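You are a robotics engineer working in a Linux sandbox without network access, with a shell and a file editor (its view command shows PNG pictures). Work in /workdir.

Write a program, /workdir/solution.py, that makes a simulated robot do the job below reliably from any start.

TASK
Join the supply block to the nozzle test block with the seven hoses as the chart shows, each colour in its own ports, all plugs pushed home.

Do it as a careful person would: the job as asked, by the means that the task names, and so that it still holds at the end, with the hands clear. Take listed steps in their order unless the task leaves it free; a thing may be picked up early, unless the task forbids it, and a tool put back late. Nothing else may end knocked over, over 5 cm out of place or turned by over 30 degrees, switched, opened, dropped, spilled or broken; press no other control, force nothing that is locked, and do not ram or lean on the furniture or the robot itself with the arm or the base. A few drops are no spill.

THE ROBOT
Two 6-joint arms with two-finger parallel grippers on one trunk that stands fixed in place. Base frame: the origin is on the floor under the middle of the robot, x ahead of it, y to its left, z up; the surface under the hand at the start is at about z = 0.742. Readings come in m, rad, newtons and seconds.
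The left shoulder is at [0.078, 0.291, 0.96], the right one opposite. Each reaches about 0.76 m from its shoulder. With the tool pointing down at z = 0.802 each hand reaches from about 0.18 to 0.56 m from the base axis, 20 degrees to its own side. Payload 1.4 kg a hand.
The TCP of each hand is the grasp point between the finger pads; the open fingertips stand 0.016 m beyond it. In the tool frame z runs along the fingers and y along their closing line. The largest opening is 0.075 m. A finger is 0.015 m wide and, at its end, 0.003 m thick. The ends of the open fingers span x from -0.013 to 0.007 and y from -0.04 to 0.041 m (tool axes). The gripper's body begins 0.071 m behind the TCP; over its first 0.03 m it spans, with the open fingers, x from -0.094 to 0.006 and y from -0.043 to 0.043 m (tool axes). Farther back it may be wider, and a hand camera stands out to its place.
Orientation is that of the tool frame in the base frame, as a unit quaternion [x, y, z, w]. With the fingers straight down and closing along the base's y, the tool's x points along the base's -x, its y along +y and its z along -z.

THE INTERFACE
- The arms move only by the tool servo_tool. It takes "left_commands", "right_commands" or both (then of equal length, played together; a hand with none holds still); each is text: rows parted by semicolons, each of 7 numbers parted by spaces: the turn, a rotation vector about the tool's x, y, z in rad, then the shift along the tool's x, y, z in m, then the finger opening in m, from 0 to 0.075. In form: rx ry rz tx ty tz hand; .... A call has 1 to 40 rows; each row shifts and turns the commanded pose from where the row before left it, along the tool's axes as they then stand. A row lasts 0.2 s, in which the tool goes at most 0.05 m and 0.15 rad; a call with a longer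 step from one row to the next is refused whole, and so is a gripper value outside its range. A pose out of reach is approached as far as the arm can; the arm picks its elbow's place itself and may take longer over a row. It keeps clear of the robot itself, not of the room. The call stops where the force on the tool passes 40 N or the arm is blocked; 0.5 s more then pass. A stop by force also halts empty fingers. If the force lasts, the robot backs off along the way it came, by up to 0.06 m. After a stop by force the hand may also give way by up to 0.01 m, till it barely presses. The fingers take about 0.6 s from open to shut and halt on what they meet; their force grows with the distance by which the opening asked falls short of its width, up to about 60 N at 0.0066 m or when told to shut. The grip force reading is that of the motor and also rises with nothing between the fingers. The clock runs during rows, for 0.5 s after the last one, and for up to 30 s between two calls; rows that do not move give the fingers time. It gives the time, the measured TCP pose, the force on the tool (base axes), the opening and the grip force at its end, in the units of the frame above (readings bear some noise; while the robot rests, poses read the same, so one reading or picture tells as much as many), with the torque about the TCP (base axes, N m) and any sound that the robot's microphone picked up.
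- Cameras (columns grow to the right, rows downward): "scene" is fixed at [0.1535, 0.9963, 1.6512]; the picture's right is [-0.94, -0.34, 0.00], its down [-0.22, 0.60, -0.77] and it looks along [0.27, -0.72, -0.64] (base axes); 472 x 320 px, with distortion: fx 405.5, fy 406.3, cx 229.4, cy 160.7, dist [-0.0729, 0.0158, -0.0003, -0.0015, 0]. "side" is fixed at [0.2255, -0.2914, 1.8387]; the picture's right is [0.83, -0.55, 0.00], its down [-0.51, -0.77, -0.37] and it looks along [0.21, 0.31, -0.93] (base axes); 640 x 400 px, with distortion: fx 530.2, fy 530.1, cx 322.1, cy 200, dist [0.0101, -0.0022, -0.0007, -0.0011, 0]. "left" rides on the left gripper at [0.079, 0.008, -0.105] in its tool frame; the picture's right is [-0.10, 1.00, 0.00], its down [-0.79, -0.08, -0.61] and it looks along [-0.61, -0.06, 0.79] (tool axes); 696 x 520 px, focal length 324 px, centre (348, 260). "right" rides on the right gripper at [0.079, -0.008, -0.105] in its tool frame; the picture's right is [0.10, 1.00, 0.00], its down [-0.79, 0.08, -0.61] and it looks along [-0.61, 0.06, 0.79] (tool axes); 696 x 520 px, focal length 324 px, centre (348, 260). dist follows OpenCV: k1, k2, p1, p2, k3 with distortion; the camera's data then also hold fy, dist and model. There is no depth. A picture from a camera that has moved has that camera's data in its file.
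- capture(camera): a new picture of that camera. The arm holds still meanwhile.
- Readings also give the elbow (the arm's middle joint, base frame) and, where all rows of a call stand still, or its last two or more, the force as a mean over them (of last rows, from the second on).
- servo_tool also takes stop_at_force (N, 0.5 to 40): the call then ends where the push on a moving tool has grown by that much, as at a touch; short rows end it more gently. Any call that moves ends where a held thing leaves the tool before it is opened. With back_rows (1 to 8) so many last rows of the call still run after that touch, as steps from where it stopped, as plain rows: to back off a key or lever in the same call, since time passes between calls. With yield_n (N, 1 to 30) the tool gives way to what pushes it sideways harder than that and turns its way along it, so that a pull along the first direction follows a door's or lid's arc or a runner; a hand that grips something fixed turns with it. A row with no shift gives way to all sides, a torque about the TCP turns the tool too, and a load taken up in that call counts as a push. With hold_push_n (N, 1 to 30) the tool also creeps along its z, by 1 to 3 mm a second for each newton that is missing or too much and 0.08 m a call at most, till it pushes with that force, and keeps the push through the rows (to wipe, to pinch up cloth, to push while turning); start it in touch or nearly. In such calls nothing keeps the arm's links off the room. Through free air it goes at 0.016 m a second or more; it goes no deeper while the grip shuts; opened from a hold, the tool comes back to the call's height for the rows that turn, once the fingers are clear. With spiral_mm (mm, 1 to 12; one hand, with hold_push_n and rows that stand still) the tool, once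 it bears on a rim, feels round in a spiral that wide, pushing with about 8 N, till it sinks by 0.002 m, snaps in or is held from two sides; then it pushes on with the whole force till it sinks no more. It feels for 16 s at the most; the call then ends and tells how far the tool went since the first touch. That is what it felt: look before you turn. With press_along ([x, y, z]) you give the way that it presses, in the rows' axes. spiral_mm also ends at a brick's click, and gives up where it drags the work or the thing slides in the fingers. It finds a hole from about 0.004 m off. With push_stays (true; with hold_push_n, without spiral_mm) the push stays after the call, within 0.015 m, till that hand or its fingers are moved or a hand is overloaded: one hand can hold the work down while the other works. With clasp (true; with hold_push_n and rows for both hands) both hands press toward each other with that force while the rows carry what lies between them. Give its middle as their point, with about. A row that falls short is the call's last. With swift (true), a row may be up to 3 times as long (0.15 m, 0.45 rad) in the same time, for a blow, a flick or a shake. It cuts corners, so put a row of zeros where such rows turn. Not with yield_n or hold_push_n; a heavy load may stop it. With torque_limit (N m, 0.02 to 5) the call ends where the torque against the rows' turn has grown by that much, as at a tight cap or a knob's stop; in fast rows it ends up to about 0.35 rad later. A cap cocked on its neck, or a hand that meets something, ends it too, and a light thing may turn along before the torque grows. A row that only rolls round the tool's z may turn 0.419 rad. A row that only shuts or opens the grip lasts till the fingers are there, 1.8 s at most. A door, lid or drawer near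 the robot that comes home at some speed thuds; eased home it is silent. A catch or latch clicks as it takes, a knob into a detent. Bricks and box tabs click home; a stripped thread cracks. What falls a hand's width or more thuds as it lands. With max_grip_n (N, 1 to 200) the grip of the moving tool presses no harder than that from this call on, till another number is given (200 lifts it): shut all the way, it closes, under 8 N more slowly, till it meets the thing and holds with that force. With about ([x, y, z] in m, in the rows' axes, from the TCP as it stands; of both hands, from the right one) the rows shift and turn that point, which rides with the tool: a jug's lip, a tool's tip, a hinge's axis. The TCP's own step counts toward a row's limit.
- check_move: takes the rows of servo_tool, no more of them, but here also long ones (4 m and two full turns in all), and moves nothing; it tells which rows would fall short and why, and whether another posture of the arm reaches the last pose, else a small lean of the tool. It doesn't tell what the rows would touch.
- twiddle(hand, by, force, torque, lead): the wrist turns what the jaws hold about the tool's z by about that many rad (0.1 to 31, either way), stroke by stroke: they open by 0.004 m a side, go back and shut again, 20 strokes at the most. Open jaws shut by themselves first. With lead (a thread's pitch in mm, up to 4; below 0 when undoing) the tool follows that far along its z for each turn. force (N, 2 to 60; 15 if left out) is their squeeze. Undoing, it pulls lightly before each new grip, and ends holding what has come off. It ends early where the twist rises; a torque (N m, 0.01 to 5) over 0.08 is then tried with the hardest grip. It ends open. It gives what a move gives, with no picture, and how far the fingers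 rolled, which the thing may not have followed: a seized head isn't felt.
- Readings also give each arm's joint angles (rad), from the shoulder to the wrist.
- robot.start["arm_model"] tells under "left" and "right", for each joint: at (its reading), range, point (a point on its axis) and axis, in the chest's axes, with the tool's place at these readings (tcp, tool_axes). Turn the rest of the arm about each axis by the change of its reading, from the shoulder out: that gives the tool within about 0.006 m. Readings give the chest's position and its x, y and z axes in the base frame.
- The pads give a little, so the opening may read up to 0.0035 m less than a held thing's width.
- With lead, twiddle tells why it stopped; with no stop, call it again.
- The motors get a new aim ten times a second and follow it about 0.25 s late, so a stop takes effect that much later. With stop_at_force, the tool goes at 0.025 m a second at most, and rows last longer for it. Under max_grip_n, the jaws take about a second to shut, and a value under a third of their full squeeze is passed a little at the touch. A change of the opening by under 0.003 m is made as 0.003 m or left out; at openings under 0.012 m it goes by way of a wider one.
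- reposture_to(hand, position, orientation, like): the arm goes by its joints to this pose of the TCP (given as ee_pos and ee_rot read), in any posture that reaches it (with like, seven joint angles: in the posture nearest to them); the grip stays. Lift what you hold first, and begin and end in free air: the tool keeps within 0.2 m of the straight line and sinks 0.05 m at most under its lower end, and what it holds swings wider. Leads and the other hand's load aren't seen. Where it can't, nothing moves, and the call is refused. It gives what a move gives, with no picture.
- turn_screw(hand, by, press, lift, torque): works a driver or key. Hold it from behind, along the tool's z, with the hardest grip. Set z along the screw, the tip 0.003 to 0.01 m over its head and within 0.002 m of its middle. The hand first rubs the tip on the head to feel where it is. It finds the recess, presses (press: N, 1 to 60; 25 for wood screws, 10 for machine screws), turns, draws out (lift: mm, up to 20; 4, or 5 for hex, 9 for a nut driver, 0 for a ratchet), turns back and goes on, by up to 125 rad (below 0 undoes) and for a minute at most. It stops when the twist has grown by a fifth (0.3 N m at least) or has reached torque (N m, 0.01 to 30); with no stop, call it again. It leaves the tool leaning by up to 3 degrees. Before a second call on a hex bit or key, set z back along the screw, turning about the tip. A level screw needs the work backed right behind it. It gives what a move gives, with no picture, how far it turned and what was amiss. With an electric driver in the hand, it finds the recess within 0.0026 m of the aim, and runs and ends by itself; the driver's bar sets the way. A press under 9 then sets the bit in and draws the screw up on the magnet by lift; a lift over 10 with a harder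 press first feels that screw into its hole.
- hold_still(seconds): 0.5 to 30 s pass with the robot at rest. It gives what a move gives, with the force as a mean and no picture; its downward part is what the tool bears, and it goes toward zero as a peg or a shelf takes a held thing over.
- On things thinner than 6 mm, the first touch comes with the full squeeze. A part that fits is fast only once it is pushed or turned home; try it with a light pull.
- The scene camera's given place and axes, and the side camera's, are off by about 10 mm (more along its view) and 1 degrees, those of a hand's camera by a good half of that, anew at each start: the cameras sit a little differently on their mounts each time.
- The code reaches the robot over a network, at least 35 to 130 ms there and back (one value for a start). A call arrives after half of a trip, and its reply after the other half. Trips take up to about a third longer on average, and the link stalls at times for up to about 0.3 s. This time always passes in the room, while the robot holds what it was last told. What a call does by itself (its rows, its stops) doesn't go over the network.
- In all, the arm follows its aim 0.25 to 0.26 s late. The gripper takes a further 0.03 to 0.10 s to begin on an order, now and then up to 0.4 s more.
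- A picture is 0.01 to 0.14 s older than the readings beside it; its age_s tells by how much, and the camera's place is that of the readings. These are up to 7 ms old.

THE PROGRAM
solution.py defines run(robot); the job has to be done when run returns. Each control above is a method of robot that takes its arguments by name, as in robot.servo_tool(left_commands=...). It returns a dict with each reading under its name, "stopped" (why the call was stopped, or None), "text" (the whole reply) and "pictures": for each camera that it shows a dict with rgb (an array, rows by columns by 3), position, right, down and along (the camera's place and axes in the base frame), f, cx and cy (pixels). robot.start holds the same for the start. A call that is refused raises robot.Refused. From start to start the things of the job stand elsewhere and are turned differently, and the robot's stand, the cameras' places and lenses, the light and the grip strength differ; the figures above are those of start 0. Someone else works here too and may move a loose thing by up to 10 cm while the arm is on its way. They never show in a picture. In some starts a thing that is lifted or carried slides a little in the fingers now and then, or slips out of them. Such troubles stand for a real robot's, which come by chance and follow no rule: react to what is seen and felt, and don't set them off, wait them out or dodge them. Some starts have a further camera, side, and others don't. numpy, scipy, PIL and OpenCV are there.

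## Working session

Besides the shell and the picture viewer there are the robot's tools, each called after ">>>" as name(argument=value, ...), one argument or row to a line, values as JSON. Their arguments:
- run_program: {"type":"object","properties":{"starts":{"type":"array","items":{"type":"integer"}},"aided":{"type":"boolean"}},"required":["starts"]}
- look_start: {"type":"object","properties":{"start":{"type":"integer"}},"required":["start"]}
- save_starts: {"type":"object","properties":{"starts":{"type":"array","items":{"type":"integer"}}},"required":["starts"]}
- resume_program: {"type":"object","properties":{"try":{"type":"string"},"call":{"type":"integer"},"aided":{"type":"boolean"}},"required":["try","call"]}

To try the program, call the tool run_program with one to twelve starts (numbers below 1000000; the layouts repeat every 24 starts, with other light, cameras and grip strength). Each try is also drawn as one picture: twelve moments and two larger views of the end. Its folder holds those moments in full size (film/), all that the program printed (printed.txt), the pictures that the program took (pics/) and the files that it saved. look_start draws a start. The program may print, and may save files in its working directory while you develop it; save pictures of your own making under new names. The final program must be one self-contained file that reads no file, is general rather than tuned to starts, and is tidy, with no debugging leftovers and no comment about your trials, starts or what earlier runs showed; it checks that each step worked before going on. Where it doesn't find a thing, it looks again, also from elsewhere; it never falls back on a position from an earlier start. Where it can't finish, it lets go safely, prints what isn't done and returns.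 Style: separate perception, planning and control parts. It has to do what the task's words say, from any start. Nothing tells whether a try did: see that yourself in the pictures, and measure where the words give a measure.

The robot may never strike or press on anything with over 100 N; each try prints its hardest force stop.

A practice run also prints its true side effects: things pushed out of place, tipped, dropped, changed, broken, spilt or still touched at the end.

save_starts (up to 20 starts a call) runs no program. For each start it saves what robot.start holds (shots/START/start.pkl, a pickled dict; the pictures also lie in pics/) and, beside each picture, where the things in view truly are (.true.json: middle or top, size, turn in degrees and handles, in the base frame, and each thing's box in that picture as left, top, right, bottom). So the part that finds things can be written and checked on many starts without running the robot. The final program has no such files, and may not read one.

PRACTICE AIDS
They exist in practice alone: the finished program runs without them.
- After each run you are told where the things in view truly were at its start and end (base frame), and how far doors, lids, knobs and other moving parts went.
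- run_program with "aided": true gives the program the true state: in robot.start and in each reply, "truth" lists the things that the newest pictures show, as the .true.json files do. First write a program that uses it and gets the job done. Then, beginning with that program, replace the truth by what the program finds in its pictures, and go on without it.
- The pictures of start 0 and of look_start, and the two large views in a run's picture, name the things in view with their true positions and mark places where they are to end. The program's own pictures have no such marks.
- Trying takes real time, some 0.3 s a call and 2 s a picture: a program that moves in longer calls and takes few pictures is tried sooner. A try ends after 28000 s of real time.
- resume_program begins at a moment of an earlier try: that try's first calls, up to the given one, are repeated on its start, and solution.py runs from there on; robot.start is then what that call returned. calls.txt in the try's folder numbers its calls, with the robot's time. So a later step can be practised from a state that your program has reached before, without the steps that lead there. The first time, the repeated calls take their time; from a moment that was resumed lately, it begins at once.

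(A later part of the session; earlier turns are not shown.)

```bash
cd /workdir && cat src/c_plugs.py
```

```text
# ======================================================================================
# Perception: plugs
# ======================================================================================

@dataclass
class Plug:
    """A plug's middle, the direction of its pin, and how well it matched the pictures."""

    centre: np.ndarray
    axis: np.ndarray
    score: float = 0.0

    @property
    def tip(self):
        return self.centre + TIP_REACH * self.axis

    def moved(self, pose):
        return Plug(apply(pose, self.centre), pose[:3, :3] @ self.axis, self.score)


@dataclass
class Belief:
    """Where a plug is expected, with the spreads of its middle and its axis along given axes."""

    plug: Plug
    centre_spread: object
    axis_spread: object
    axes: np.ndarray = field(default_factory=lambda: np.eye(3))

    def doubt(self, centres, axes):
        off = np.hstack([(centres - self.plug.centre) @ self.axes / self.centre_spread,
                         (axes - self.plug.axis) @ self.axes / self.axis_spread])
        return 0.03 * (np.sqrt(1 + 0.5 * off**2) - 1).sum(axis=1)


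def plug_outline():
    """Points on a plug's outline, their tangents and their weights.

    The coordinates run along the plug, across it in the picture, and across it in depth.
    """
    marks = [(20.8, 0, 0, 0, 1, 0, 1.0)]
    for side in (-1, 1):
        marks += [(along, 7 * side, 0, 1, 0, 0, 1.0) for along in np.linspace(-9.5, 8.5, 7)]
        marks += [(along, 2.55 * side, 0, 1, 0, 0, 0.8) for along in (13.5, 15.5, 17.5)]
        marks += [(along, (5.6 + 0.1 * along) * side, 0, 1, 0.1 * side, 0, 0.8) for along in (-15, -17, -19.5)]
        for (along, radius), angle in product(((11, 5.9), (-12.8, -5.6)), (0.45, 0.75, 1.05)):
            across, deep = radius * np.sin(side * angle), radius * np.cos(angle)
            marks.append((along, across, deep, 0, deep, -across, 1.0))
    marks = np.array(marks)
    return marks[:, :3] / 1000, unit(marks[:, 3:6]) / 1000, marks[:, 6] / marks[:, 6].sum()


OUTLINE, OUTLINE_TANGENTS, OUTLINE_WEIGHTS = plug_outline()
ON_BARREL = np.array(list(product((-7, -2.5, 2.5, 7.5), (-4.6, 0, 4.6), [0]))) / 1000
BY_BARREL = np.array(list(product((-7, 0, 7, 17), (-10, 10), [0]))) / 1000
ON_FERRULE = np.array(list(product((-15.5, -18), (-2.2, 2.2), [0]))) / 1000


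def plug_match(picture, colour, centres, axes, sharp):
    """How well plugs at these places match the picture: by outline, paint and brass ferrule."""
    centres, axes = picture.local(centres), axes @ picture.camera[:3, :3]
    across = unit(np.cross(axes, centres))
    deep = np.cross(across, axes)
    deep *= -np.sign((deep * centres).sum(axis=1) * (axes * centres).sum(axis=1))[:, None]
    basis = np.stack([axes, across, deep], axis=1)

    def seen(points):
        return pixels(centres[:, None] + points @ basis)

    uv = seen(OUTLINE)
    du, dv = np.moveaxis(seen(OUTLINE + OUTLINE_TANGENTS) - uv, -1, 0)
    edge = sample(picture.edges, uv, cv2.INTER_CUBIC) if sharp else sample(picture.soft_edges, uv)
    along = (edge[..., 0] * (du**2 - dv**2) + edge[..., 1] * 2 * du * dv) / (du**2 + dv**2 + 1e-9)
    paint = picture.paint(colour)
    return (0.6 * along @ OUTLINE_WEIGHTS + 0.28 * sample(paint, seen(ON_BARREL)).mean(axis=1)
            - 0.12 * sample(paint, seen(BY_BARREL)).mean(axis=1)
            + 0.12 * sample(picture.paint("brass"), seen(ON_FERRULE)).mean(axis=1))


def is_painted(picture, colour, plug):
    along = plug.centre + np.linspace(-0.007, 0.007, 5)[:, None] * plug.axis
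    return sample(picture.paint(colour), picture.project(along)).mean() > 0.45


def square_to(axis):
    """Two unit vectors square to the axis and to each other."""
    first = unit(np.cross(axis, np.eye(3)[np.argmin(abs(axis))]))
    return np.array([first, np.cross(axis, first)])


def fit_plug(pictures, colour, guess, belief, discord=0.002):
    """Refines a guess in one or two pictures; their lines of sight may pass that far apart."""
    rays = [unit(guess.centre - picture.camera[:3, 3]) for picture in pictures]
    apart = unit(np.cross(rays[0], rays[-1]))
    moves = np.vstack([0.0015 * square_to(rays[0]), 0.004 * rays[0]])
    leans = 0.12 * square_to(guess.axis)

    def rate(steps, sharp):
        centres, axes = guess.centre + steps[:, :3] @ moves, unit(guess.axis + steps[:, 3:5] @ leans)
        matches = [plug_match(picture, colour, centres + k * discord * steps[:, 5:] * apart, axes, sharp)
                   for k, picture in enumerate(pictures)]
        return centres, axes, np.mean(matches, axis=0) - belief.doubt(centres, axes) - 0.005 * steps[:, 5]**2

    random = np.random.default_rng(0)
    mean, scatter = np.zeros(6), np.eye(6)
    for step in range(22):
        trials = random.standard_normal((160, 6)) @ np.linalg.cholesky(scatter).T
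        best = trials[np.argsort(-rate(mean + trials, step > 4)[2])[:20]]
        mean, scatter = mean + best.mean(axis=0), 0.35 * scatter + 0.65 * best.T @ best / len(best)
    return Plug(*(part[0] for part in rate(mean[None], True)))


def search_plugs(picture, colour, centres, axes, belief, count=5):
    """The best plugs in one picture near these middles and directions, the best first."""
    centres = centres[sample(picture.paint(colour), picture.project(centres)) > 0.1]
    centres, axes = np.repeat(centres, len(axes), axis=0), np.tile(axes, (len(centres), 1))
    promise = sum(weight * sample(picture.paint(paint), picture.project(centres + along * axes))
                  for paint, along, weight in ((colour, 0.007, 1), (colour, -0.006, 1), ("brass", -0.017, 2)))
    kept = np.argsort(-promise)[:6000]
    centres, axes = centres[kept], axes[kept]
    scores = plug_match(picture, colour, centres, axes, False) - belief.doubt(centres, axes)
    tips = unit(picture.local(centres + TIP_REACH * axes))
    plugs = []
    while len(plugs) < count and scores.max(initial=0) > 0.15:
        best = scores.argmax()
        plugs.append(fit_plug([picture], colour, Plug(centres[best], axes[best]), belief))
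        distance = np.linalg.norm(picture.local(centres[best]))
        scores[np.linalg.norm(tips - tips[best], axis=1) * distance < 0.012] = 0
    distinct = []
    for plug in sorted(plugs, key=lambda plug: -plug.score):
        if all(np.linalg.norm(plug.centre - other.centre) > 0.012 for other in distinct):
            distinct.append(plug)
    return distinct


def lying_plugs(picture, colour, floor):
    """The plugs of that colour that lie flat on these points of the table and the blocks."""
    plugs = []
    for level in (TABLE_Z, BLOCK_TOP):
        centres = floor[floor[:, 2] == level] + BARREL_RADIUS * UP
        belief = Belief(Plug(centres[0], np.zeros(3)), [np.inf, np.inf, 0.003], [np.inf, np.inf, 0.06])
        plugs += search_plugs(picture, colour, centres, turn(2, np.arange(24) * np.pi / 12)[:, :, 0], belief)
    rays = [unit(picture.local(plug.centre)) for plug in plugs]
    return [plug for plug, ray in zip(plugs, rays)
            if all(other.score <= plug.score or degrees_between(ray, to_other) > 2 for other, to_other in zip(plugs, rays))]


def plugs_near(picture, colour, belief):
    """The plugs of that colour that one picture shows about where one is expected."""
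    sight = belief.plug.centre - picture.camera[:3, 3]
    reach, lean = 2.5 * np.max(belief.centre_spread), 2.0 * np.max(belief.axis_spread)

    def disc(radius, step):
        grid = np.mgrid[-60:61, -60:61].reshape(2, -1).T * step
        return grid[np.linalg.norm(grid, axis=1) <= radius]

    rays = sight + disc(reach, np.clip(reach / 12, 0.001, 0.0025)) @ square_to(unit(sight))
    scales = [scale for scale in 1.12**np.arange(-4, 5) if abs(scale - 1) * np.linalg.norm(sight) <= reach]
    centres = picture.camera[:3, 3] + np.vstack([scale * rays for scale in scales])
    axes = rotation(disc(lean, max(0.15, lean / 4.2)) @ square_to(belief.plug.axis)) @ belief.plug.axis
    return search_plugs(picture, colour, centres, axes, belief, count=4)


def pair_plugs(pictures, first, second, discord):
    """The plugs in space that a sighting in each picture may show, the best first."""
    eyes = np.array([picture.camera[:3, 3] for picture in pictures])
    plugs = []
    for pair in product(first, second):
        rays = np.array([plug.centre for plug in pair]) - eyes
        scales = np.linalg.lstsq(rays.T * [1, -1], eyes[1] - eyes[0], rcond=None)[0]
        ends = eyes + scales[:, None] * rays
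        if np.linalg.norm(ends[0] - ends[1]) < 0.002 + 3 * discord and abs(scales - 1).max() < 0.15:
            # Each picture tells little of how the plug leans along its line of sight.
            normals = unit(np.cross(rays, [plug.axis for plug in pair]))
            axis = np.linalg.solve(normals.T @ normals + 0.03 * np.eye(3), pair[0].axis + pair[1].axis)
            plugs.append(Plug(ends[0], unit(axis), pair[0].score + pair[1].score))
    return sorted(plugs, key=lambda plug: -plug.score)


def locate_plug(pictures, colour, belief, discord):
    """The plug that fits both pictures best; failing that, the one that the first shows clearly."""
    first, second = (plugs_near(picture, colour, belief) for picture in pictures)
    guesses = pair_plugs(pictures, first, second, discord)[:2] + first[:1] + [belief.plug]
    fits = [fit_plug(pictures, colour, guess, belief, discord) for guess in guesses]
    fits += [Plug(plug.centre, plug.axis, 0.7 * plug.score) for plug in first[:1]]
    return max(fits, key=lambda plug: plug.score)


def fallen_plugs(pictures, colour):
    """The plugs of that colour that both pictures show, however they lie, lean or hang."""
    headings, slopes = grid(np.arange(0, 360, 18), np.arange(15, 140, 25))
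    axes = np.vstack([attitude(headings, slopes)[:, :, 2], -UP])
    belief = Belief(Plug(UP, UP), np.inf, np.inf)
    sightings = []
    for picture in pictures:
        uv = 2.0 * np.argwhere(cv2.erode(picture.paint(colour), np.ones((5, 5)))[::2, ::2] > 0.3)[:, ::-1]
        uv = uv[sample(cv2.dilate(picture.paint("brass"), np.ones((51, 51))), uv) > 0.3]
        uv = uv[::1 + len(uv) // 3000]
        centres = np.vstack([picture.on_level(uv, TABLE_Z + rise) for rise in (0.01, 0.04, 0.08, 0.12)])
        sightings.append(search_plugs(picture, colour, centres, axes, belief, count=8))
    return [fit_plug(pictures, colour, guess, belief, 0.003) for guess in pair_plugs(pictures, *sightings, 0.003)[:4]]


def seated_plug(port):
    return Plug(port + SEATED_RISE * UP, -UP)


def find_seated(picture, colour, port, spread):
    """The plug that stands in a port, with the picture displaced by about that much."""
    plug = seated_plug(port)
    sight = unit(plug.centre - picture.camera[:3, 3])
    belief = Belief(plug, [spread, spread, 0.0005], 0.005, np.vstack([square_to(sight), sight]).T)
    return fit_plug([picture], colour, plug, belief)


def anchor(picture, ports, seated, near):
    """Corrects the camera's pose by the open ports and the seated plugs, above all near a point."""
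    rings = np.delete(ports, list(seated), axis=0)
    index, uv = sight_ports(picture, rings, 9)
    marks = [(rings[k], pixel, 0.3) for k, pixel in zip(index, uv) if picture.shows(rings[k])]
    for k, colour in seated.items():
        plug = seated_plug(ports[k])
        if np.linalg.norm(ports[k] - near) < 2.5 * PORT_PITCH and picture.shows(plug.centre):
            found = find_seated(picture, colour, ports[k], 0.003)
            if found.score > 0.4:
                marks.append((plug.centre, picture.project(found.centre), 0.6))
    if marks:
        points, uv, noise = (np.array(column) for column in zip(*marks))
        noise = noise * (1 + np.linalg.norm(points - near, axis=1) / 0.08)
        local = picture.local(points)

        def change(x):
            return frame(rotation(0.006 * x[:3]), 0.0015 * x[3:])

        def residuals(x):
            return np.append((pixels(apply(change(x), local)) - uv) / noise[:, None], x)

        best = least_squares(residuals, np.zeros(6), loss="soft_l1").x
        picture.camera = picture.camera @ np.linalg.inv(change(best))
    return len(marks)
```

```bash
cd /workdir && cat src/d_plan.py src/e_control.py
```

```text
# ======================================================================================
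# Planning
# ======================================================================================

GRIP_POINT = np.array([0.0022, 0.0, 0.0105])  # where a plug's middle is to be in the tool frame
# Degrees from the fingers to the pin for plugging in. With less the gripper's body is in the
# hose's way, with more its camera meets the table.
GRIP_ANGLE = 54.0
HOVER = 0.013  # of a pin over its port


def grip_angle(grip):
    return np.degrees(np.arctan2(grip.axis[0], grip.axis[2]))


def grasp_poses(plug, angles, directions):
    """Tool poses that hold the plug at these grip angles, the fingers coming in these directions."""
    angles = np.radians(angles)[..., None]
    ahead = unit(directions - (directions @ plug.axis)[..., None] * plug.axis) * np.sign(angles)
    x = np.sin(angles) * plug.axis - np.cos(angles) * ahead
    z = np.cos(angles) * plug.axis + np.sin(angles) * ahead
    axes = np.stack([x, np.cross(z, x), z], axis=-1)
    return frame(axes, plug.centre - axes @ GRIP_POINT)


def upright_pose(grip, heading, tip):
    """The tool pose at that heading in which the held plug points straight down, its tip there."""
    axes = attitude(0.0, grip_angle(grip))
    axes = turn(2, np.radians(heading)) @ swing_to(axes @ grip.axis, -UP) @ axes
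    return frame(axes, tip - axes @ grip.tip)


def dangle(poses, grip):
    """Where the free plug hangs when the other is held in the air."""
    leaving = -poses[..., :3, :3] @ grip.axis
    slope, slopes = np.degrees(np.arcsin(leaving[..., 2:])), [-90, -45, 0, 45, 90]
    out = np.interp(slope, slopes, [0.0, 0.07, 0.12, 0.14, 0.138])
    down = np.interp(slope, slopes, [0.3, 0.275, 0.23, 0.183, 0.141])
    return apply(poses, grip.centre) + out * unit(leaving * [1, 1, 0]) - down * UP


def hand_spheres(opening):
    """Spheres that cover the fingers, the gripper's body, the wrist and the camera."""
    shares = np.array([(i, j, 8 - i - j) for i in range(9) for j in range(9 - i)]) / 8
    outer = np.vstack([shares @ [[5, 2.6, 16], [7.5, 31, -68], [-90, 10, -66]], [-13, 4, 2]]) / 1000
    finger = np.vstack([outer, outer * [1, 0, 1]]) + [0.0, max(opening, 2 * BARREL_RADIUS) / 2, 0.0]
    body = np.column_stack(grid(np.linspace(-0.094, 0.007, 5), np.linspace(-0.045, 0.045, 5), [-0.071, -0.1]))
    rest = np.array([[0.086, 0, -0.114, 0.015], [0.045, 0, -0.115, 0.008],
                     [-0.044, 0, -0.125, 0.035], [-0.044, 0, -0.166, 0.042]])
    points = np.vstack([finger, finger * [1, -1, 1], body, rest[:, :3]])
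    return points, np.append(np.zeros(len(points) - len(rest)), rest[:, 3])


def hands_gap(pose, opening, other_poses, other_opening):
    """The room between one hand and the other in each of its poses."""
    (points, radii), (others, other_radii) = hand_spheres(opening), hand_spheres(other_opening)
    points, others = apply(pose, points), apply(other_poses, others)
    gaps = cKDTree(points).query(others, distance_upper_bound=0.1)[0]
    for point, radius in zip(points[radii > 0], radii[radii > 0]):
        gaps = np.minimum(gaps, np.linalg.norm(others - point, axis=-1) - radius)
    return (gaps - other_radii).min(axis=-1)


def box_distance(points, boxes):
    """The distance to the nearest of some boxes; negative inside one."""
    least = np.inf
    for low, high in boxes:
        beyond = np.maximum(np.array(low) - points, points - np.array(high))
        least = np.minimum(least, np.linalg.norm(np.maximum(beyond, 0), axis=-1)
                           + np.minimum(beyond.max(axis=-1), 0))
    return least


def shortfall(value, wanted):
    return np.maximum(wanted - value, 0)


@dataclass
class Grasp:
    hand: str
    plug: Plug
    pose: np.ndarray
    back: np.ndarray  # the direction from which the fingers come
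    opening: float
    cost: float


class Planner:
    """Chooses poses and ways that the arms reach and that keep clear of the things around."""

    # From the middle of the ports: the blocks, the cones behind them, the chart, the next bench.
    BENCH = [([-0.13, 0.042, 0], [0.13, 0.126, BLOCK_TOP]), ([-0.13, -0.126, 0], [0.13, -0.042, BLOCK_TOP]),
             ([0.145, 0.054, 0], [0.21, 0.114, 0.82]), ([0.145, -0.114, 0], [0.21, -0.054, 0.82]),
             ([0.22, -0.24, 0], [0.6, 0.2, 0.86]), ([0.26, -0.24, 0], [0.6, 0.24, 1.05]),
             ([0.04, 0.32, 0], [0.26, 0.5, 0.88]), ([-0.1, 0.36, 0], [0.6, 0.9, 0.82])]
    # In the base frame: the table, and the robot's own plate and mast.
    FIXED = [([0.1, -1, 0], [1.2, 1, TABLE_Z]), ([-0.1, -0.46, 0.79], [0.162, 0.46, 0.862]),
             ([-0.1, -0.04, 0], [0.01, 0.04, 2])]

    def __init__(self, calibration, seated):
        self.calibration = calibration
        self.seated = seated

    @property
    def bench(self):
        x, y, yaw = self.calibration.rows.mean(axis=0)
        return frame(turn(2, yaw), [x, y, 0.0])

    def floor(self):
        """Closely spaced points on the table and on the blocks' tops."""
        points = np.column_stack(grid(np.arange(0.1, 0.8, 0.002), np.arange(-0.5, 0.5, 0.002), [TABLE_Z]))
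        points[box_distance(apply(np.linalg.inv(self.bench), points), self.BENCH[:2]) < 0, 2] = BLOCK_TOP
        return points

    def arches(self):
        """Points on the seated plugs, and on their hoses up to the top of the arch."""
        angle, points = np.linspace(0, np.pi / 2, 15)[:, None], []
        for index, colour in self.seated.items():
            port = self.calibration.ports[index]
            middle = np.mean([self.calibration.port(hand, colour) for hand in HANDS], axis=0)
            points += [port + 0.008 * UP, port + 0.02 * UP,
                       middle + (port - middle) * np.cos(angle) + (0.034 + 0.098 * np.sin(angle)) * UP]
        return np.vstack(points)

    def room(self, points):
        """The distance from points to the nearest thing that must not be touched."""
        bench = self.bench
        room = np.minimum(box_distance((points - bench[:3, 3]) @ bench[:3, :3], self.BENCH),
                          box_distance(points, self.FIXED))
        if self.seated:
            room = np.minimum(room, cKDTree(self.arches()).query(points, distance_upper_bound=0.08)[0] - BARREL_RADIUS)
        return room

    def clearance(self, poses, opening):
        points, radii = hand_spheres(opening)
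        return (self.room(apply(poses, points)) - radii).min(axis=-1)

    def reach(self, hand, poses):
        return joint_room(self.calibration.joints(hand, poses))

    def overlook(self, hand, target, heading, tilt, distance):
        """A pose that views the target, from farther off where the hand would else be near a thing."""
        poses = np.array([view_pose(hand, target, heading, tilt, distance + more) for more in (0.0, 0.03, 0.06, 0.1)])
        return poses[shortfall(self.clearance(poses, WIDE_OPEN), 0.025).argmin()]

    def grasp_lying(self, hand, plug, openings=(0.028, 0.022)):
        """The best way to take up a loose plug; better if it can then be plugged in as it is held."""
        flat = abs(plug.axis[2]) < 0.5
        angles, rolls, skews = grid([GRIP_ANGLE + 2, 68, 80, 92, 105, -75, -90, -105] + [25, 40, -25, -45] * (not flat),
                                    np.radians(np.arange(-24, 25, 8) if flat else np.arange(-180, 180, 20)),
                                    np.radians(np.arange(-16, 17, 8) if flat else [0]))
        ahead = rotation(rolls[:, None] * plug.axis) @ unit(plug.axis * plug.axis[2] - UP + [1e-4, 0, 0])
        # The closing fingers turn a plug that lies a little askew between them.
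        poses = frame(turn(2, skews), plug.centre - turn(2, skews) @ plug.centre) @ grasp_poses(plug, angles, ahead)
        back = np.tile(UP, (len(poses), 1)) if flat else -poses[:, :3, 2]
        reach = np.minimum(self.reach(hand, poses), self.reach(hand, shifted(poses, 0.06 * back)))
        cost = (1.0 * (angles != GRIP_ANGLE + 2) + 1.0 * (angles < 0) + 0.004 * abs(abs(angles) - 75)
                + 4 * poses[:, 2, 1]**2 + 4 * skews**2 + 3 * shortfall(reach, 0.15) + 100 * (reach < 0.03) + (not flat))
        grasps = []
        for opening, risk in zip(openings, (0.0, 0.3)):
            tight = shortfall(self.clearance(shifted(poses, 0.006 * UP), opening), 0.004)
            blocked = shortfall(self.clearance(shifted(poses, 0.045 * back), 0.05), 0.004)
            total = cost + risk * (1 + 5 * abs(skews)) + 400 * tight + 100 * blocked
            best = total.argmin()
            grasps.append(Grasp(hand, plug, poses[best], back[best], opening, total[best]))
        return min(grasps, key=lambda grasp: grasp.cost)

    def grasp_hanging(self, hand, plug, holder_pose, angle):
        """The pose in which to take a plug that hangs from the other hand, facing that hand."""
        headings = np.arange(-110.0, -19.0, 4.0)
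        poses = grasp_poses(plug, np.array(angle), turn(2, np.radians(SIDE[hand] * headings))[:, :, 0])
        cost = (0.005 * abs(headings + 98) + 10 * shortfall(self.reach(hand, poses), 0.2)
                + 100 * shortfall(self.clearance(poses, WIDE_OPEN), 0.015)
                + 100 * shortfall(hands_gap(holder_pose, 0.0, poses, WIDE_OPEN), 0.02))
        if cost.min() > 1.8:
            raise Setback("the hanging plug can't be reached")
        return poses[cost.argmin()]

    def presentation(self, hand, grip, heading=-82.0):
        """The pose from which the free plug hangs over the blocks, within the other hand's reach."""
        meeting = np.array([0.37, -0.02 * SIDE[hand], 0.963])
        # Tilted further, the hose would fall over backward.
        tilts = np.linspace(0.0, np.clip(grip_angle(grip) % 360 - 9, 0, 84), 25)
        poses = frame(attitude(SIDE[hand] * heading, tilts), np.zeros(3))
        poses = shifted(poses, meeting - dangle(poses, grip))
        return poses[np.argmin(0.001 * tilts + shortfall(self.reach(hand, poses), 0.25))]

    def hoist(self, hand, plug):
        """The pose that raises a lying hose over its own length."""
        place = (plug.centre - 0.08 * plug.axis) * [1, 1, 0] + 1.1 * UP
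        out = place - shoulder(hand)
        heading, distance = np.arctan2(out[1], out[0]), np.hypot(out[0], out[1])
        tilts, distances = grid(np.arange(10.0, 61.0, 5.0), np.arange(0.25, 0.55, 0.02))
        places = shoulder(hand) + np.outer(distances, turn(2, heading)[:, 0]) + out[2] * UP
        poses = frame(attitude(np.degrees(heading), tilts), places)
        cost = 0.002 * tilts + abs(distances - distance) + 3 * shortfall(self.reach(hand, poses), 0.2)
        return poses[cost.argmin()]

    def plugging_heading(self, hand, grip, port):
        """The heading at which to plug in: from outside the block, with little load on the wrist."""
        headings = SIDE[hand] * np.arange(-125.0, -54.0, 2.5)
        poses = upright_pose(grip, headings, port)
        q = self.calibration.joints(hand, poses)
        lever = levers(hand, q, grip.tip)
        reach = np.minimum(joint_room(q), joint_room(q - 36 * lever / STIFFNESS))
        cost = (0.01 * abs(SIDE[hand] * headings + 87) + 10 * shortfall(reach, 0.15) + 100 * (reach < 0)
                + 40 * shortfall(0.115, np.nan_to_num(abs(lever[:, 3:]).max(axis=1)))
                + 100 * shortfall(self.clearance(poses, 0.0), 0.008))
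        return headings[cost.argmin()]

    def watch_pose(self, hand, port, worker_pose, holding, picture):
        """The pose from which a hand watches the other at a port, across that one's line of sight."""
        side, opening = SIDE[hand], 0.0 if holding else 0.03
        x, y, z, headings, tilts = grid(np.arange(-0.12, 0.05, 0.02), side * np.arange(0.09, 0.18, 0.02),
                                        np.arange(0.04, 0.19, 0.02), side * np.arange(-70, 1, 10),
                                        np.arange(10, 53, 7))
        poses = frame(attitude(headings, tilts), port + np.column_stack([x, y, z]))
        cameras = poses @ self.calibration.mount(hand)
        sight = port - cameras[:, :3, 3]
        around = port + np.array(list(product((-0.025, 0.025), (-0.02, 0.02), (0.0, 0.04))))
        hidden = 1 - sample(picture.free, pixels(apply(np.linalg.inv(cameras), around))).mean(axis=1)
        crossing = degrees_between(sight * [1, 1, 0], worker_pose[:3, 2] * [1, 1, 0])
        span = np.linalg.norm(poses[:, :3, 3] - worker_pose[:3, 3], axis=1)
        cost = (4 * np.linalg.norm(sight, axis=1) + 5 * hidden + ((crossing - 138) / 25)**2
                + ((degrees_between(sight, -UP) - 65) / 30)**2
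                + (degrees_between(sight, cameras[:, :3, 2]) / 75)**2
                + 10 * shortfall(self.reach(hand, poses), 0.15)
                + holding * (30 * shortfall(0.17, span) + 10 * shortfall(span, 0.12) + 0.01 * shortfall(tilts, 40)))
        best = np.argsort(cost)[:500]
        poses, sight = poses[best], unit(sight[best])
        line = port + 0.01 * UP - sight[:, None] * np.arange(0.02, 0.2, 0.008)[:, None]
        cost = (cost[best] + 100 * shortfall(self.room(line).min(axis=1), 0.011)
                + 150 * shortfall(self.clearance(poses, opening), 0.018)
                + 150 * shortfall(hands_gap(worker_pose, 0.03, poses, opening), 0.025))
        note("watch cost %.2f" % cost.min(), x[best][cost.argmin()].round(2), y[best][cost.argmin()].round(2), z[best][cost.argmin()].round(2), headings[best][cost.argmin()], tilts[best][cost.argmin()])  # dev
        return poses[cost.argmin()]

    def way(self, hand, start, goal, opening):
        """Joint angles from start to goal: straight if there is room, else in a bow."""
        share = np.linspace(0, 1, 25)[:, None]
        first, last = forward(hand, start), forward(hand, goal)
        twist = Rotation.from_matrix(last[:3, :3] @ first[:3, :3].T).as_rotvec()
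        straight = frame(rotation(share * twist) @ first[:3, :3], (1 - share) * first[:3, 3] + share * last[:3, 3])
        by_joints = forward(hand, (1 - share) * start + share * goal)
        outward = unit(np.array([-0.4, SIDE[hand], 0.7]))
        hops = [0 * UP] + [size * way for size in (0.02, 0.05, 0.1, 0.16) for way in (UP, outward)]
        ways = []
        for hop, poses in product(hops, (straight, by_joints)):
            path = inverse(hand, shifted(poses, hop * np.sqrt(4 * share * (1 - share))))
            if joint_room(path).min() > -0.02 and abs(np.diff(path, axis=0)).max() < 0.3:
                room = self.clearance(self.calibration.tool(hand, path), opening)
                lack = shortfall(room, np.interp(share[:, 0], [0, 0.25, 0.75, 1],
                                                 np.minimum([room[0], 1, 1, room[-1]], 0.015)) - 0.003)
                ways.append((lack.max() + 0.05 * np.linalg.norm(hop), len(ways), path))
                if not lack.any():
                    break
        if not ways:
            raise Setback("a pose is out of reach")
        if min(ways)[0] > 0.009: note("tight way", hand, "%.3f %d" % min(ways)[:2])  # dev
        return min(ways)[2]

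    def ways(self, starts, goals, openings):
        """Ways for both hands; one goes ahead of the other where they would else meet."""
        paths = {hand: self.way(hand, starts[hand], goal, openings[hand]) for hand, goal in goals.items()}
        if len(paths) == 1:
            return paths
        options = []
        for delays in ((0, 0), (0, 10), (10, 0), (0, 24), (24, 0)):
            timed = {hand: np.pad(paths[hand], ((delay, max(delays) - delay), (0, 0)), "edge")
                     for hand, delay in zip(HANDS, delays)}
            left, right = (self.calibration.tool(hand, timed[hand]) for hand in HANDS)
            gap = min(hands_gap(one, openings["left"], other, openings["right"])
                      for one, other in zip(left[1:-1:2], right[1:-1:2]))
            options.append((-gap, len(options), timed))
            if gap > 0.015:
                break
        if len(options) > 1: note("gaps", np.array([-o[0] for o in options]))  # dev
        return min(options)[2]


def view_pose(hand, target, heading, tilt, distance):
    """A tool pose whose camera has the target in the free part of its picture, as far as in reach."""
    axes, slope = attitude(SIDE[hand] * heading, tilt), np.radians(74 - tilt)
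    camera = target - distance * turn(2, np.radians(SIDE[hand] * heading)) @ [np.cos(slope), 0, -np.sin(slope)]
    pose = frame(axes, camera - axes @ CAMERA_MOUNT[hand][:3, 3])
    x, y, lifts = grid(np.arange(-0.14, 0.15, 0.02), np.arange(-0.14, 0.15, 0.02), np.radians([0, 6, 12, 18]))
    poses = shifted(pose @ frame(turn(1, -lifts), np.zeros(3)), np.column_stack([x, y, 0 * x]))
    cost = np.hypot(x, y) + 0.4 * lifts + 3 * shortfall(joint_room(inverse(hand, poses)), 0.25)
    return poses[cost.argmin()]


# ======================================================================================
# Control
# ======================================================================================

class Arms:
    """Both arms, commanded in joint angles."""

    ROW_SHIFT, ROW_TURN, CALL_ROWS = 0.048, 0.145, 40
    SHAKE = np.array([2.4, -2.0, 1.6, -1.3, 1.0, 0.0])

    def __init__(self, robot):
        self.robot = robot
        self.reply = robot.start
        self.aim = {hand: self.joints(hand) for hand in HANDS}
        self.opening = {hand: WIDE_OPEN for hand in HANDS}
        self.sounds = Counter()

    def _listen(self, reply):
        self.sounds.update(sound for sound in ("snap", "pop") if sound in str(reply.get("heard")))
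        return reply

    def joints(self, hand):
        """The joint readings, averaged with those that the tool's pose reading implies."""
        read = np.delete(self.reply[hand + "_joint angles"], 2)
        axes = Rotation.from_quat(self.reply[hand + "_ee_rot"]).as_matrix()
        implied = inverse(hand, frame(axes, self.reply[hand + "_ee_pos"]))
        return 0.7 * implied + 0.3 * read if abs(implied - read).max() < 0.02 else read

    def width(self, hand):
        return self.reply[hand + "_grip_width"]

    def force(self, hand):
        return np.array(self.reply[hand + "_wrist_force"])

    @staticmethod
    def _steps(hand, path):
        poses = forward(hand, path)
        steps = np.linalg.inv(poses[:-1]) @ poses[1:]
        return np.hstack([Rotation.from_matrix(steps[:, :3, :3]).as_rotvec(), steps[:, :3, 3]])

    def rows_needed(self, hand, path):
        """For each step of a joint path, the share of a longest row that it takes."""
        steps = self._steps(hand, path)
        return np.maximum(np.linalg.norm(steps[:, :3], axis=1) / self.ROW_TURN,
                          np.linalg.norm(steps[:, 3:], axis=1) / self.ROW_SHIFT)

    def play(self, paths):
        """Runs equally long joint paths, a row for each point. Tells whether they ran to the end."""
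        paths = {hand: np.vstack([self.aim[hand], path]) for hand, path in paths.items()}
        if not all(np.isfinite(path).all() for path in paths.values()):
            raise Setback("a pose is out of reach")
        while True:
            need = np.max([self.rows_needed(hand, path) for hand, path in paths.items()], axis=0)
            long = np.flatnonzero(need > 1.0)
            if not long.size:
                break
            paths = {hand: np.insert(path, long + 1, (path[long] + path[long + 1]) / 2, axis=0)
                     for hand, path in paths.items()}
        for first in range(0, len(need), self.CALL_ROWS):
            parts = {hand: path[first:first + self.CALL_ROWS + 1] for hand, path in paths.items()}
            self.reply = self.robot.servo_tool(**{
                hand + "_commands": ";".join(" ".join(f"{v:.6f}" for v in (*step, self.opening[hand]))
                                             for step in self._steps(hand, part))
                for hand, part in parts.items()})
            self._listen(self.reply)
            for hand, part in parts.items():
                self.aim[hand] = self.joints(hand) if self.reply["stopped"] else part[-1]
            if self.reply["stopped"]:
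                return False
        return True

    def must_play(self, paths):
        if not self.play(paths):
            raise Setback(f"the arm was stopped ({self.reply['stopped']})")

    def glide(self, paths, pace, settle=()):
        """Follows joint paths with a gentle start and end, at that share of the top speed.

        The hands to settle then sway about their goals ever less, which frees the joints of friction.
        """
        effort = np.max([self.rows_needed(hand, path) for hand, path in paths.items()], axis=0)
        marks = np.append(0, np.cumsum(effort + 1e-6))
        share = np.linspace(0, 1, int(np.ceil(marks[-1] / pace)) + 1)[1:]
        wanted = marks[-1] * (share - 0.08 * np.sin(2 * np.pi * share))
        rows = {hand: np.column_stack([np.interp(wanted, marks, angles) for angles in path.T])
                for hand, path in paths.items()}
        if settle:
            rows = {hand: np.vstack([path, path[-1] + (hand in settle) * np.outer(self.SHAKE, STICTION)])
                    for hand, path in rows.items()}
        self.must_play(rows)

    def trust_readings(self, hand):
        """Takes the settled hand's readings for what it is commanded."""
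        self.aim[hand] = self.joints(hand)

    def grip(self, hand, opening):
        self.opening[hand] = opening
        self.play({hand: [self.aim[hand]]})

    def wait(self, seconds):
        self.reply = self._listen(self.robot.hold_still(seconds=seconds))

    def capture(self, hand):
        reply = self._listen(self.robot.capture(camera=hand))
        return np.asarray(reply["pictures"][hand]["rgb"], dtype=np.uint8)
```

```bash
cd /workdir && head -c 29000 src/f_job.py
```

```text
class Job:
    """The steps of the job, each checked before the next."""

    REST = {hand: frame(attitude(0.0, 10.0), [0.32, 0.33 * SIDE[hand], 1.0]) for hand in HANDS}
    # Heading, tilt, distance, and how far beyond the middle of the ports to look.
    SURVEY = [(-80, 48, 0.26, 0.02), (-45, 38, 0.40, 0.0), (0, 35, 0.22, 0.0), (-30, 25, 0.2, 0.06),
              (-60, 10, 0.2, -0.02), (-10, -20, 0.22, -0.03), (10, 0, 0.27, -0.05)]
    STROKE = [10, 14, 18, 22, 26, 29, 31, 33, 28, 23, 18, 13, 8, 4]  # N, row by row
    # Where to look for hoses, from the middle of the ports, with heading and tilt.
    SEARCH = [(-0.11, 0.2, 0, -10), (0.0, 0.2, -60, 5), (0.16, 0.2, 0, 20), (0.0, 0.0, -60, 5),
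              (-0.11, 0.33, 0, -10), (-0.16, 0.03, -30, -5)]

    def __init__(self, robot):
        self.arms = Arms(robot)
        self.calibration = self.planner = None
        self.grips = {}  # for each hand that holds a plug, that plug in the tool frame
        self.spoilt = set()  # the hands that have to take their plug anew
        self.seated = {}  # for each port index, the colour of the plug that is home in it
        self.tried = {colour: [] for colour in CHART}  # the grasps tried on each hose

    # ---- looking and moving ----

    def look(self, hand):
        picture = self.calibration.picture(hand, self.arms.capture(hand), self.arms.joints(hand), self.arms.width(hand))
        keep(picture, self)  # dev
        return picture

    def pose(self, hand):
        return self.calibration.tool(hand, self.arms.joints(hand))

    def held_plug(self, hand):
        return self.grips[hand].moved(self.pose(hand))

    def travel(self, poses, settle=(), pace=0.6):
        goals = {hand: self.calibration.joints(hand, pose) for hand, pose in poses.items()}
        if min(joint_room(goal) for goal in goals.values()) < -0.02:
            raise Setback("a pose is out of reach")
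        self.arms.glide(self.planner.ways(self.arms.aim, goals, self.arms.opening), pace, settle)
        if not all(self.holds_plug(hand) for hand in self.grips):
            raise Setback("a plug slipped from the fingers")

    def straight(self, hand, pose, steps):
        """Joint angles for a short way to the pose, ahead of it by the joints' friction."""
        start, goal = self.arms.aim[hand], self.calibration.joints(hand, pose)
        lead = STICTION * np.tanh((goal - start) / STICTION)
        return np.linspace(start, goal, steps + 1)[1:] + lead

    def holds_plug(self, hand):
        return self.arms.opening[hand] == 0 and 0.0105 < self.arms.width(hand) < 0.0148

    def draw_back(self, hand, offset):
        """Moves the hand straight into free air, and lets it settle there."""
        shares = np.linspace(0, 1, 6)[:, None]
        path = inverse(hand, shifted(forward(hand, self.arms.aim[hand]), shares * offset))
        self.arms.glide({hand: np.vstack([self.arms.aim[hand], self.arms.aim[hand], path[joint_room(path) > 0]])}, 0.3, [hand])
        self.arms.trust_readings(hand)

    # ---- the survey ----

    def sweep_to(self, poses):
        self.arms.glide({hand: np.linspace(self.arms.aim[hand], inverse(hand, pose), 25)
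                         for hand, pose in poses.items()}, 0.7)
        self.arms.wait(0.5)

    def first_sight(self, hand):
        """Looks across the table till a whole row of ports is in the picture."""
        places = [(x, y) for x in (0.42, 0.54, 0.3) for y in (0.0, -0.1, 0.1, -0.2, 0.2)]
        if self.calibration:
            places.insert(0, self.calibration.rows[HANDS.index(hand), :2])
        for place in places:
            self.sweep_to({hand: view_pose(hand, np.append(place, BLOCK_TOP), -80, 20, 0.33)})
            q = self.arms.joints(hand)
            picture = Picture(hand, self.arms.capture(hand), q, forward(hand, q) @ CAMERA_MOUNT[hand], None, [])
            keep(picture, self)  # dev
            row, side = find_row(picture)
            if side:
                self.calibration = self.calibration or Calibration(row, side)
                self.calibration.add(picture, 7 * HANDS.index(side) + np.arange(7), picture.project(row))
                return picture
        raise Setback("the ports were not found")

    def survey(self):
        """Finds the ports and calibrates each arm by views of them from many sides."""
        self.sweep_to(self.REST)
        for hand in HANDS:
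            pictures, calibration = [self.first_sight(hand)], self.calibration
            for heading, tilt, distance, beyond in self.SURVEY:
                calibration.solve()
                target = calibration.ports.mean(axis=0) + [beyond, 0.02 * SIDE[hand], 0.0]
                self.sweep_to({hand: view_pose(hand, target, heading, tilt, distance)})
                pictures.append(self.look(hand))
                index, uv = sight_ports(pictures[-1], calibration.ports, 30)
                if len(index) >= 4:
                    calibration.add(pictures[-1], index, uv)
            calibration.fingertips[hand] = find_fingertips(pictures)
            calibration.solve()
            for picture in pictures:
                picture.camera = calibration.camera(hand, picture.joints)
            calibration.grey[hand] = find_grey(pictures, calibration.ports)
            note(hand, [(len(m), *m.mean(0).round(1).tolist()) for m in calibration.misfits(hand)])  # dev
            self.sweep_to({hand: self.REST[hand]})
        self.planner = Planner(self.calibration, self.seated)
        note("bench", self.planner.bench[:2, 3])  # dev

    # ---- taking up a hose ----

    def sightings(self, colour):
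        """Looks the table and the blocks over; for each view, the loose plugs of that colour."""
        first = "left" if CHART[colour]["left"].startswith("P") else "right"
        views = list(product((first, OTHER[first]), self.SEARCH))
        views.insert(0 if self.tried[colour] else len(self.SEARCH), (None, None))
        for hand, view in views:
            self.arms.opening.update(left=WIDE_OPEN, right=WIDE_OPEN)
            if hand:
                x, y, heading, tilt = view
                target = apply(self.planner.bench, [x, SIDE[hand] * y, TABLE_Z])
                self.travel({**self.REST, hand: self.planner.overlook(hand, target, heading, tilt, 0.31)})
                self.arms.wait(0.5)
                pictures = [self.look(hand)]
                plugs = [plug for plug in lying_plugs(pictures[0], colour, self.planner.floor()) if plug.score > 0.5]
            else:
                target = apply(self.planner.bench, [-0.04, 0.0, BLOCK_TOP])
                self.travel({hand: self.planner.overlook(hand, target, -70, 20, 0.34) for hand in HANDS})
                self.arms.wait(0.5)
                pictures = [self.look(hand) for hand in HANDS]
                plugs = [plug for plug in fallen_plugs(pictures, colour) if plug.score > 0.42]
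            plugs = [plug for plug in plugs if is_painted(pictures[0], colour, plug)]
            for plug in plugs: seen("lying" if hand else "fallen", colour, plug, pictures, plug.centre.round(3))  # dev
            yield plugs

    def find_hose(self, colour):
        """The best grasp on a plug of that colour; the longer the search, the poorer it may be."""
        best = None
        for number, plugs in enumerate(self.sightings(colour)):
            for hand, plug in product(HANDS, plugs):
                grasp = self.planner.grasp_lying(hand, plug)
                grasp.cost += sum(1 + (old.hand == hand) for old in self.tried[colour][:-1]
                                  if np.linalg.norm(old.plug.centre - plug.centre) < 0.03)
                if not best or grasp.cost < best.cost:
                    best = grasp
            if best: note("best cost %.2f" % best.cost, best.hand)  # dev
            if best and best.cost < 2.0 + number:
                return best
        raise Setback("the hose was not found within reach")

    def pick_up(self, colour):
        grasp = self.find_hose(colour)
        hand = grasp.hand
        self.tried[colour].append(grasp)
        self.arms.opening[hand] = 0.05
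        self.travel({**self.REST, hand: shifted(grasp.pose, 0.05 * grasp.back)}, [hand])
        self.arms.trust_readings(hand)
        picture = self.look(hand)
        axes = np.vstack([square_to(grasp.back), grasp.back]).T
        plugs = plugs_near(picture, colour, Belief(grasp.plug, [0.008, 0.008, 0.002], [0.3, 0.3, 0.06], axes))
        if plugs: seen("close", colour, plugs[0], [picture])  # dev
        if not plugs or plugs[0].score < 0.42 or not is_painted(picture, colour, plugs[0]):
            raise Setback("the plug is no longer where it was seen")
        # A narrow opening slips in between the plug and a hose that lies against it.
        grasp = self.planner.grasp_lying(hand, plugs[0], (0.028, 0.022) if len(self.tried[colour]) % 2 else (0.019,))
        self.arms.opening[hand] = grasp.opening
        self.travel({hand: shifted(grasp.pose, 0.024 * grasp.back)}, [hand])
        self.arms.must_play({hand: self.straight(hand, shifted(grasp.pose, -0.002 * grasp.back), 5)})
        grip = grasp.plug.moved(np.linalg.inv(self.pose(hand)))
        note("pick", hand, "angle %.0f open %.3f cost %.2f" % (grip_angle(grip), grasp.opening, grasp.cost), (grip.centre * 1000).round(1), "roll %.2f" % grasp.pose[2, 1])  # dev
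        self.close_on(hand, colour, grip)
        self.travel({hand: shifted(grasp.pose, 0.05 * grasp.back)}, pace=0.3)
        self.travel({hand: self.planner.hoist(hand, grasp.plug)}, pace=0.5)

    def close_on(self, hand, colour, grip):
        """Shuts the fingers; checks by their opening and by eye that they hold the plug, and notes how."""
        self.arms.grip(hand, 0.0)
        picture, pose = self.look(hand), self.pose(hand)
        grip = Plug(grip.centre * [1, 0, 1], unit(grip.axis * [1, 0, 1]))
        belief = Belief(grip.moved(pose), [0.003, 0.001, 0.003], 0.02, pose[:3, :3])
        plug = max(plugs_near(picture, colour, belief) + [fit_plug([picture], colour, belief.plug, belief)],
                   key=lambda plug: plug.score)
        g = plug.moved(np.linalg.inv(pose)); seen("held", colour, plug, [picture], "w %.4f angle %.0f" % (self.arms.width(hand), grip_angle(grip)), (g.centre * 1000).round(1), belief=belief)  # dev
        if not self.holds_plug(hand) or self.arms.width(hand) < 0.0116 or plug.score < 0.18:
            raise Setback("the fingers did not close on the plug")
        self.grips[hand] = Plug(apply(np.linalg.inv(pose), plug.centre), grip.axis)
        self.spoilt.discard(hand)

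    # ---- passing the hose between the hands ----

    def take_hanging(self, hand, colour):
        """Takes the plug that hangs from the other hand."""
        holder, angle = OTHER[hand], GRIP_ANGLE
        offer = self.planner.presentation(holder, self.grips[holder])
        plug = Plug(dangle(offer, self.grips[holder]), -UP)
        if hand in self.grips:
            grasp = self.planner.grasp_hanging(hand, plug, offer, angle)
            self.travel({holder: offer, hand: grasp}, pace=0.5)
            del self.grips[hand]
            self.arms.grip(hand, WIDE_OPEN)
            self.travel({hand: shifted(grasp, -0.06 * unit(grasp[:3, 2] * [1, 1, 0]))})
        self.arms.opening[hand] = WIDE_OPEN
        self.travel({holder: offer, hand: view_pose(hand, plug.centre, -35, 60, 0.25)}, pace=0.45)
        self.arms.wait(2.0)
        pictures = [self.look(hand), self.look(holder)]
        belief = Belief(plug, 0.04, 0.3)
        plug = locate_plug(pictures, colour, belief, 0.004)
        seen("hanging", colour, plug, pictures, "off", ((plug.centre - belief.plug.centre) * 1000).round(1), plug.axis.round(2), belief=belief)  # dev
        if plug.score < 0.3:
            raise Setback("the hanging plug was not found")
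        for step in range(5):
            self.travel({hand: self.planner.grasp_hanging(hand, plug, self.pose(holder), angle)}, [hand], 0.5)
            self.arms.trust_readings(hand)
            picture, pose = self.look(hand), self.pose(hand)
            plugs = plugs_near(picture, colour, Belief(plug, 0.012, [0.03, 0.1, 0.03], pose[:3, :3]))
            if not plugs or plugs[0].score < 0.35:
                raise Setback("the hanging plug was lost from sight")
            plug = plugs[0]
            grip = plug.moved(np.linalg.inv(pose))
            short = (grip.centre - GRIP_POINT) @ np.cross(grip.axis, [0, 1, 0])
            seen("near", colour, plug, [picture], "angle %.0f short %.1f" % (angle, short * 1000), ((grip.centre - GRIP_POINT) * 1000).round(1), plug.axis.round(2))  # dev
            if short < 0.002 and np.linalg.norm(grip.centre - GRIP_POINT) < 0.01:
                self.arms.must_play({hand: self.straight(hand, shifted(pose, plug.centre - apply(pose, GRIP_POINT)), 2)})
                self.close_on(hand, colour, Plug(GRIP_POINT, grip.axis))
                return
            # A plug that keeps ahead of the fingers is pushed by the gripper's body on its hose.
            if short > (0.002 if step else 0.006):
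                angle += min(1 + 400 * short, 5)
        raise Setback("the hanging plug kept moving away")

    def well_held(self, hand):
        """Whether the hand can plug in without taking its plug anew."""
        grip = self.grips.get(hand)
        return (grip is not None and hand not in self.spoilt and -7 < grip_angle(grip) - GRIP_ANGLE < 11
                and (grip.centre - GRIP_POINT) @ grip.axis > -0.0045)

    # ---- plugging in ----

    def measure(self, hand, colour, port, spread):
        """Finds the held plug in both cameras' pictures, relative to the ports."""
        pictures = [self.look(hand), self.look(OTHER[hand])]
        marks = [anchor(picture, self.calibration.ports, self.seated, port) for picture in pictures]
        pose = pictures[0].camera @ np.linalg.inv(self.calibration.mount(hand))
        fingers = [pictures[1].local(apply(pose, solid)) for solid in gripper_solids(self.arms.width(hand))[:2]]
        pictures[1].hide(min(fingers, key=lambda corners: np.linalg.norm(corners[0])))
        belief = Belief(self.grips[hand].moved(pose), [spread, 0.001, spread], [0.035, 0.015, 0.035], pose[:3, :3])
        plug = locate_plug(pictures, colour, belief, 0.0007)
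        grip = plug.moved(np.linalg.inv(pose))
        seen("port", colour, plug, pictures, "marks", marks, "tip", ((plug.tip - port) * 1000).round(1), "lean", np.degrees(plug.axis[:2]).round(1), "grip %.1f" % grip_angle(grip), (grip.centre * 1000).round(1), belief=belief, port=port)  # dev
        if plug.score < 0.15:
            raise Setback("the held plug was not seen")
        self.grips[hand] = grip
        return plug

    def pressing(self, hand, q, forces):
        """Joint angles to command so that the plug, resting at q, presses down with these forces."""
        return q - np.outer(forces, levers(hand, q, self.grips[hand].tip) / STIFFNESS)

    def take_places(self, hand, colour):
        """Brings the plug over its port, and the other hand to where it can watch."""
        other, port = OTHER[hand], self.calibration.port(hand, colour)
        heading = self.planner.plugging_heading(hand, self.grips[hand], port)
        pose = upright_pose(self.grips[hand], heading, port + HOVER * UP)
        blank = self.calibration.picture(other, np.zeros((*PICTURE_SIZE[::-1], 3)), self.arms.joints(other), self.arms.width(other))
        watch = self.planner.watch_pose(other, port, pose, other in self.grips, blank)
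        note("plug in", hand, "heading", heading)  # dev
        self.travel({hand: shifted(pose, 0.004 * UP), other: watch}, [hand], 0.5)
        self.arms.trust_readings(hand)
        return heading

    def plug_in(self, hand, colour):
        """Sets the pin down till it is seen in the hole, and pushes till it snaps."""
        port, heading = self.calibration.port(hand, colour), self.take_places(hand, colour)
        aimed = self.measure(hand, colour, port, 0.003).moved(np.linalg.inv(self.pose(hand)))
        nudge, leans, snaps = np.zeros(3), [0, 0, 4, -4], self.arms.sounds["snap"]
        for attempt in range(10):
            if not self.well_held(hand) or not leans:
                break
            note("nudge", (nudge * 1000).round(1), "aim %.1f" % grip_angle(aimed), leans[0])  # dev
            axis = turn(1, np.radians(leans[0])) @ aimed.axis
            pose = upright_pose(Plug(aimed.tip - TIP_REACH * axis, axis), heading, port + nudge)
            self.travel({hand: shifted(pose, HOVER * UP)}, [hand], 0.3)
            descent = self.straight(hand, shifted(pose, -0.002 * UP), 4)
            resting = descent[-1]
            self.arms.must_play({hand: np.vstack([descent, self.pressing(hand, resting, [2, 4, 6])])})
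            plug = self.measure(hand, colour, port, 0.0015)
            miss, depth = (port - plug.tip) * [1, 1, 0], port[2] - plug.tip[2]
            if np.linalg.norm(miss) < (0.003 if depth > 0.001 else 0.0011):
                self.arms.play({hand: self.pressing(hand, resting, self.STROKE)})
                note("stroke", self.arms.force(hand), truth(colour, plug))  # dev
                if self.arms.sounds["snap"] > snaps:
                    self.seated[port_index(hand, colour)] = colour
                    self.let_go(hand, pose)
                    return
                leans.pop(0)
                # With the pin in the hole, the barrel's place tells how the plug leans.
                plug.axis, miss = unit(plug.axis + unit(port - plug.centre)), miss / 2
            self.arms.must_play({hand: np.vstack([resting, self.calibration.joints(hand, shifted(pose, HOVER * UP))])})
            nudge += (0.6 if attempt else 0.8) * miss
            axis = unit(0.3 * aimed.axis + 0.7 * plug.axis @ pose[:3, :3])
            aimed = Plug(aimed.tip - TIP_REACH * axis, axis)
        self.spoilt.add(hand)
        raise Setback("the plug did not snap in")

    def let_go(self, hand, pose):
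        """Opens the fingers round a seated plug and draws them back."""
        self.arms.play({hand: [self.calibration.joints(hand, shifted(pose, -0.009 * UP))]})
        del self.grips[hand]
        self.arms.grip(hand, 0.03)
        self.draw_back(hand, 0.025 * UP - 0.035 * unit(pose[:3, 2] * [1, 1, 0]))

    def unplug(self, hand, colour):
        """Pulls a seated plug out again, to get at the other end of its hose."""
        index, port = port_index(hand, colour), self.calibration.port(hand, colour)
        grip, plug = Plug(GRIP_POINT, turn(1, np.radians(GRIP_ANGLE)) @ UP), seated_plug(port)
        others = Planner(self.calibration, {k: c for k, c in self.seated.items() if k != index})
        pose = upright_pose(grip, others.plugging_heading(hand, grip, port), plug.tip)
        self.arms.opening[hand] = 0.03
        self.travel({hand: shifted(pose, 0.015 * UP - 0.03 * unit(pose[:3, 2] * [1, 1, 0]))}, [hand])
        self.arms.trust_readings(hand)
        found = find_seated(self.look(hand), colour, port, 0.004)
        if found.score > 0.3:
            pose = shifted(pose, found.centre - plug.centre)
        self.arms.must_play({hand: self.straight(hand, pose, 6)})
        self.close_on(hand, colour, grip)
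        del self.seated[index]
        self.draw_back(hand, 0.07 * UP)
        note("unplugged", self.held_plug(hand).centre - plug.centre, self.arms.width(hand))  # dev
        if OTHER[hand] not in self.grips:
            self.travel({hand: self.planner.hoist(hand, plug)}, pace=0.4)

    # ---- the whole job ----

    def open_ends(self, colour):
        return [hand for hand in HANDS if port_index(hand, colour) not in self.seated]

    def connect(self, colour):
        """Does whatever that hose still needs."""
        ends = self.open_ends(colour)
        if len(ends) == 1 and not self.well_held(ends[0]):
            self.travel({ends[0]: shifted(self.pose(ends[0]), 0.01 * UP) if ends[0] in self.grips else self.REST[ends[0]]})
            self.unplug(OTHER[ends[0]], colour)
        if not self.grips:
            self.pick_up(colour)
        for _ in range(4):
            lacking = [hand for hand in self.open_ends(colour) if not self.well_held(hand)]
            if lacking:
                self.take_hanging(min(lacking, key=self.grips.__contains__), colour)
        snapshot(self, "held " + colour)  # dev
        for hand in self.open_ends(colour):
            self.plug_in(hand, colour)

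    def recover(self):
        """After a setback: lets go of all but a firmly held plug, and brings the hands into free air."""
        for hand in HANDS:
            if not self.holds_plug(hand):
                self.grips.pop(hand, None)
            if hand not in self.grips and not self.arms.opening[hand]:
                self.arms.grip(hand, 0.03)
            with suppress(Setback):
                self.draw_back(hand, np.array([0.0, 0.01 * SIDE[hand], 0.03]) * (self.pose(hand)[2, 3] < 0.95))

    def inspect(self):
        """Looks at each block, and drops from the record the plugs that are no longer in it."""
        for hand in HANDS:
            unseen = [colour for colour in CHART if hand not in self.open_ends(colour)]
            for heading in (-85, -55):
                if unseen:
                    row = self.calibration.rows[HANDS.index(hand)]
                    self.arms.opening[hand] = WIDE_OPEN
                    self.travel({**self.REST, hand: self.planner.overlook(hand, np.append(row[:2], BLOCK_TOP), heading, 35, 0.24)})
                    self.arms.wait(0.5)
                    picture = self.look(hand)
                    for colour in list(unseen):
                        plug = find_seated(picture, colour, self.calibration.port(hand, colour), 0.003)
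                        seen("seated", colour, plug, [picture], ((plug.centre - self.calibration.port(hand, colour)) * 1000).round(1))  # dev

    def work(self):
        for colour in ORDER(self):
            snapshot(self, "hose " + colour)  # dev
            for _ in range(5):
                if not self.open_ends(colour):
                    break
                try:
                    self.connect(colour)
                except Setback as setback:
                    note("SETBACK", setback)  # dev
                    snapshot(self, "setback")  # dev
                    self.recover()
            if self.grips:
                return
        self.inspect()
        self.travel(self.REST)


def run(robot):
    job = Job(robot)
    if not restore(job):  # dev
        job.survey()
    job.work()
```

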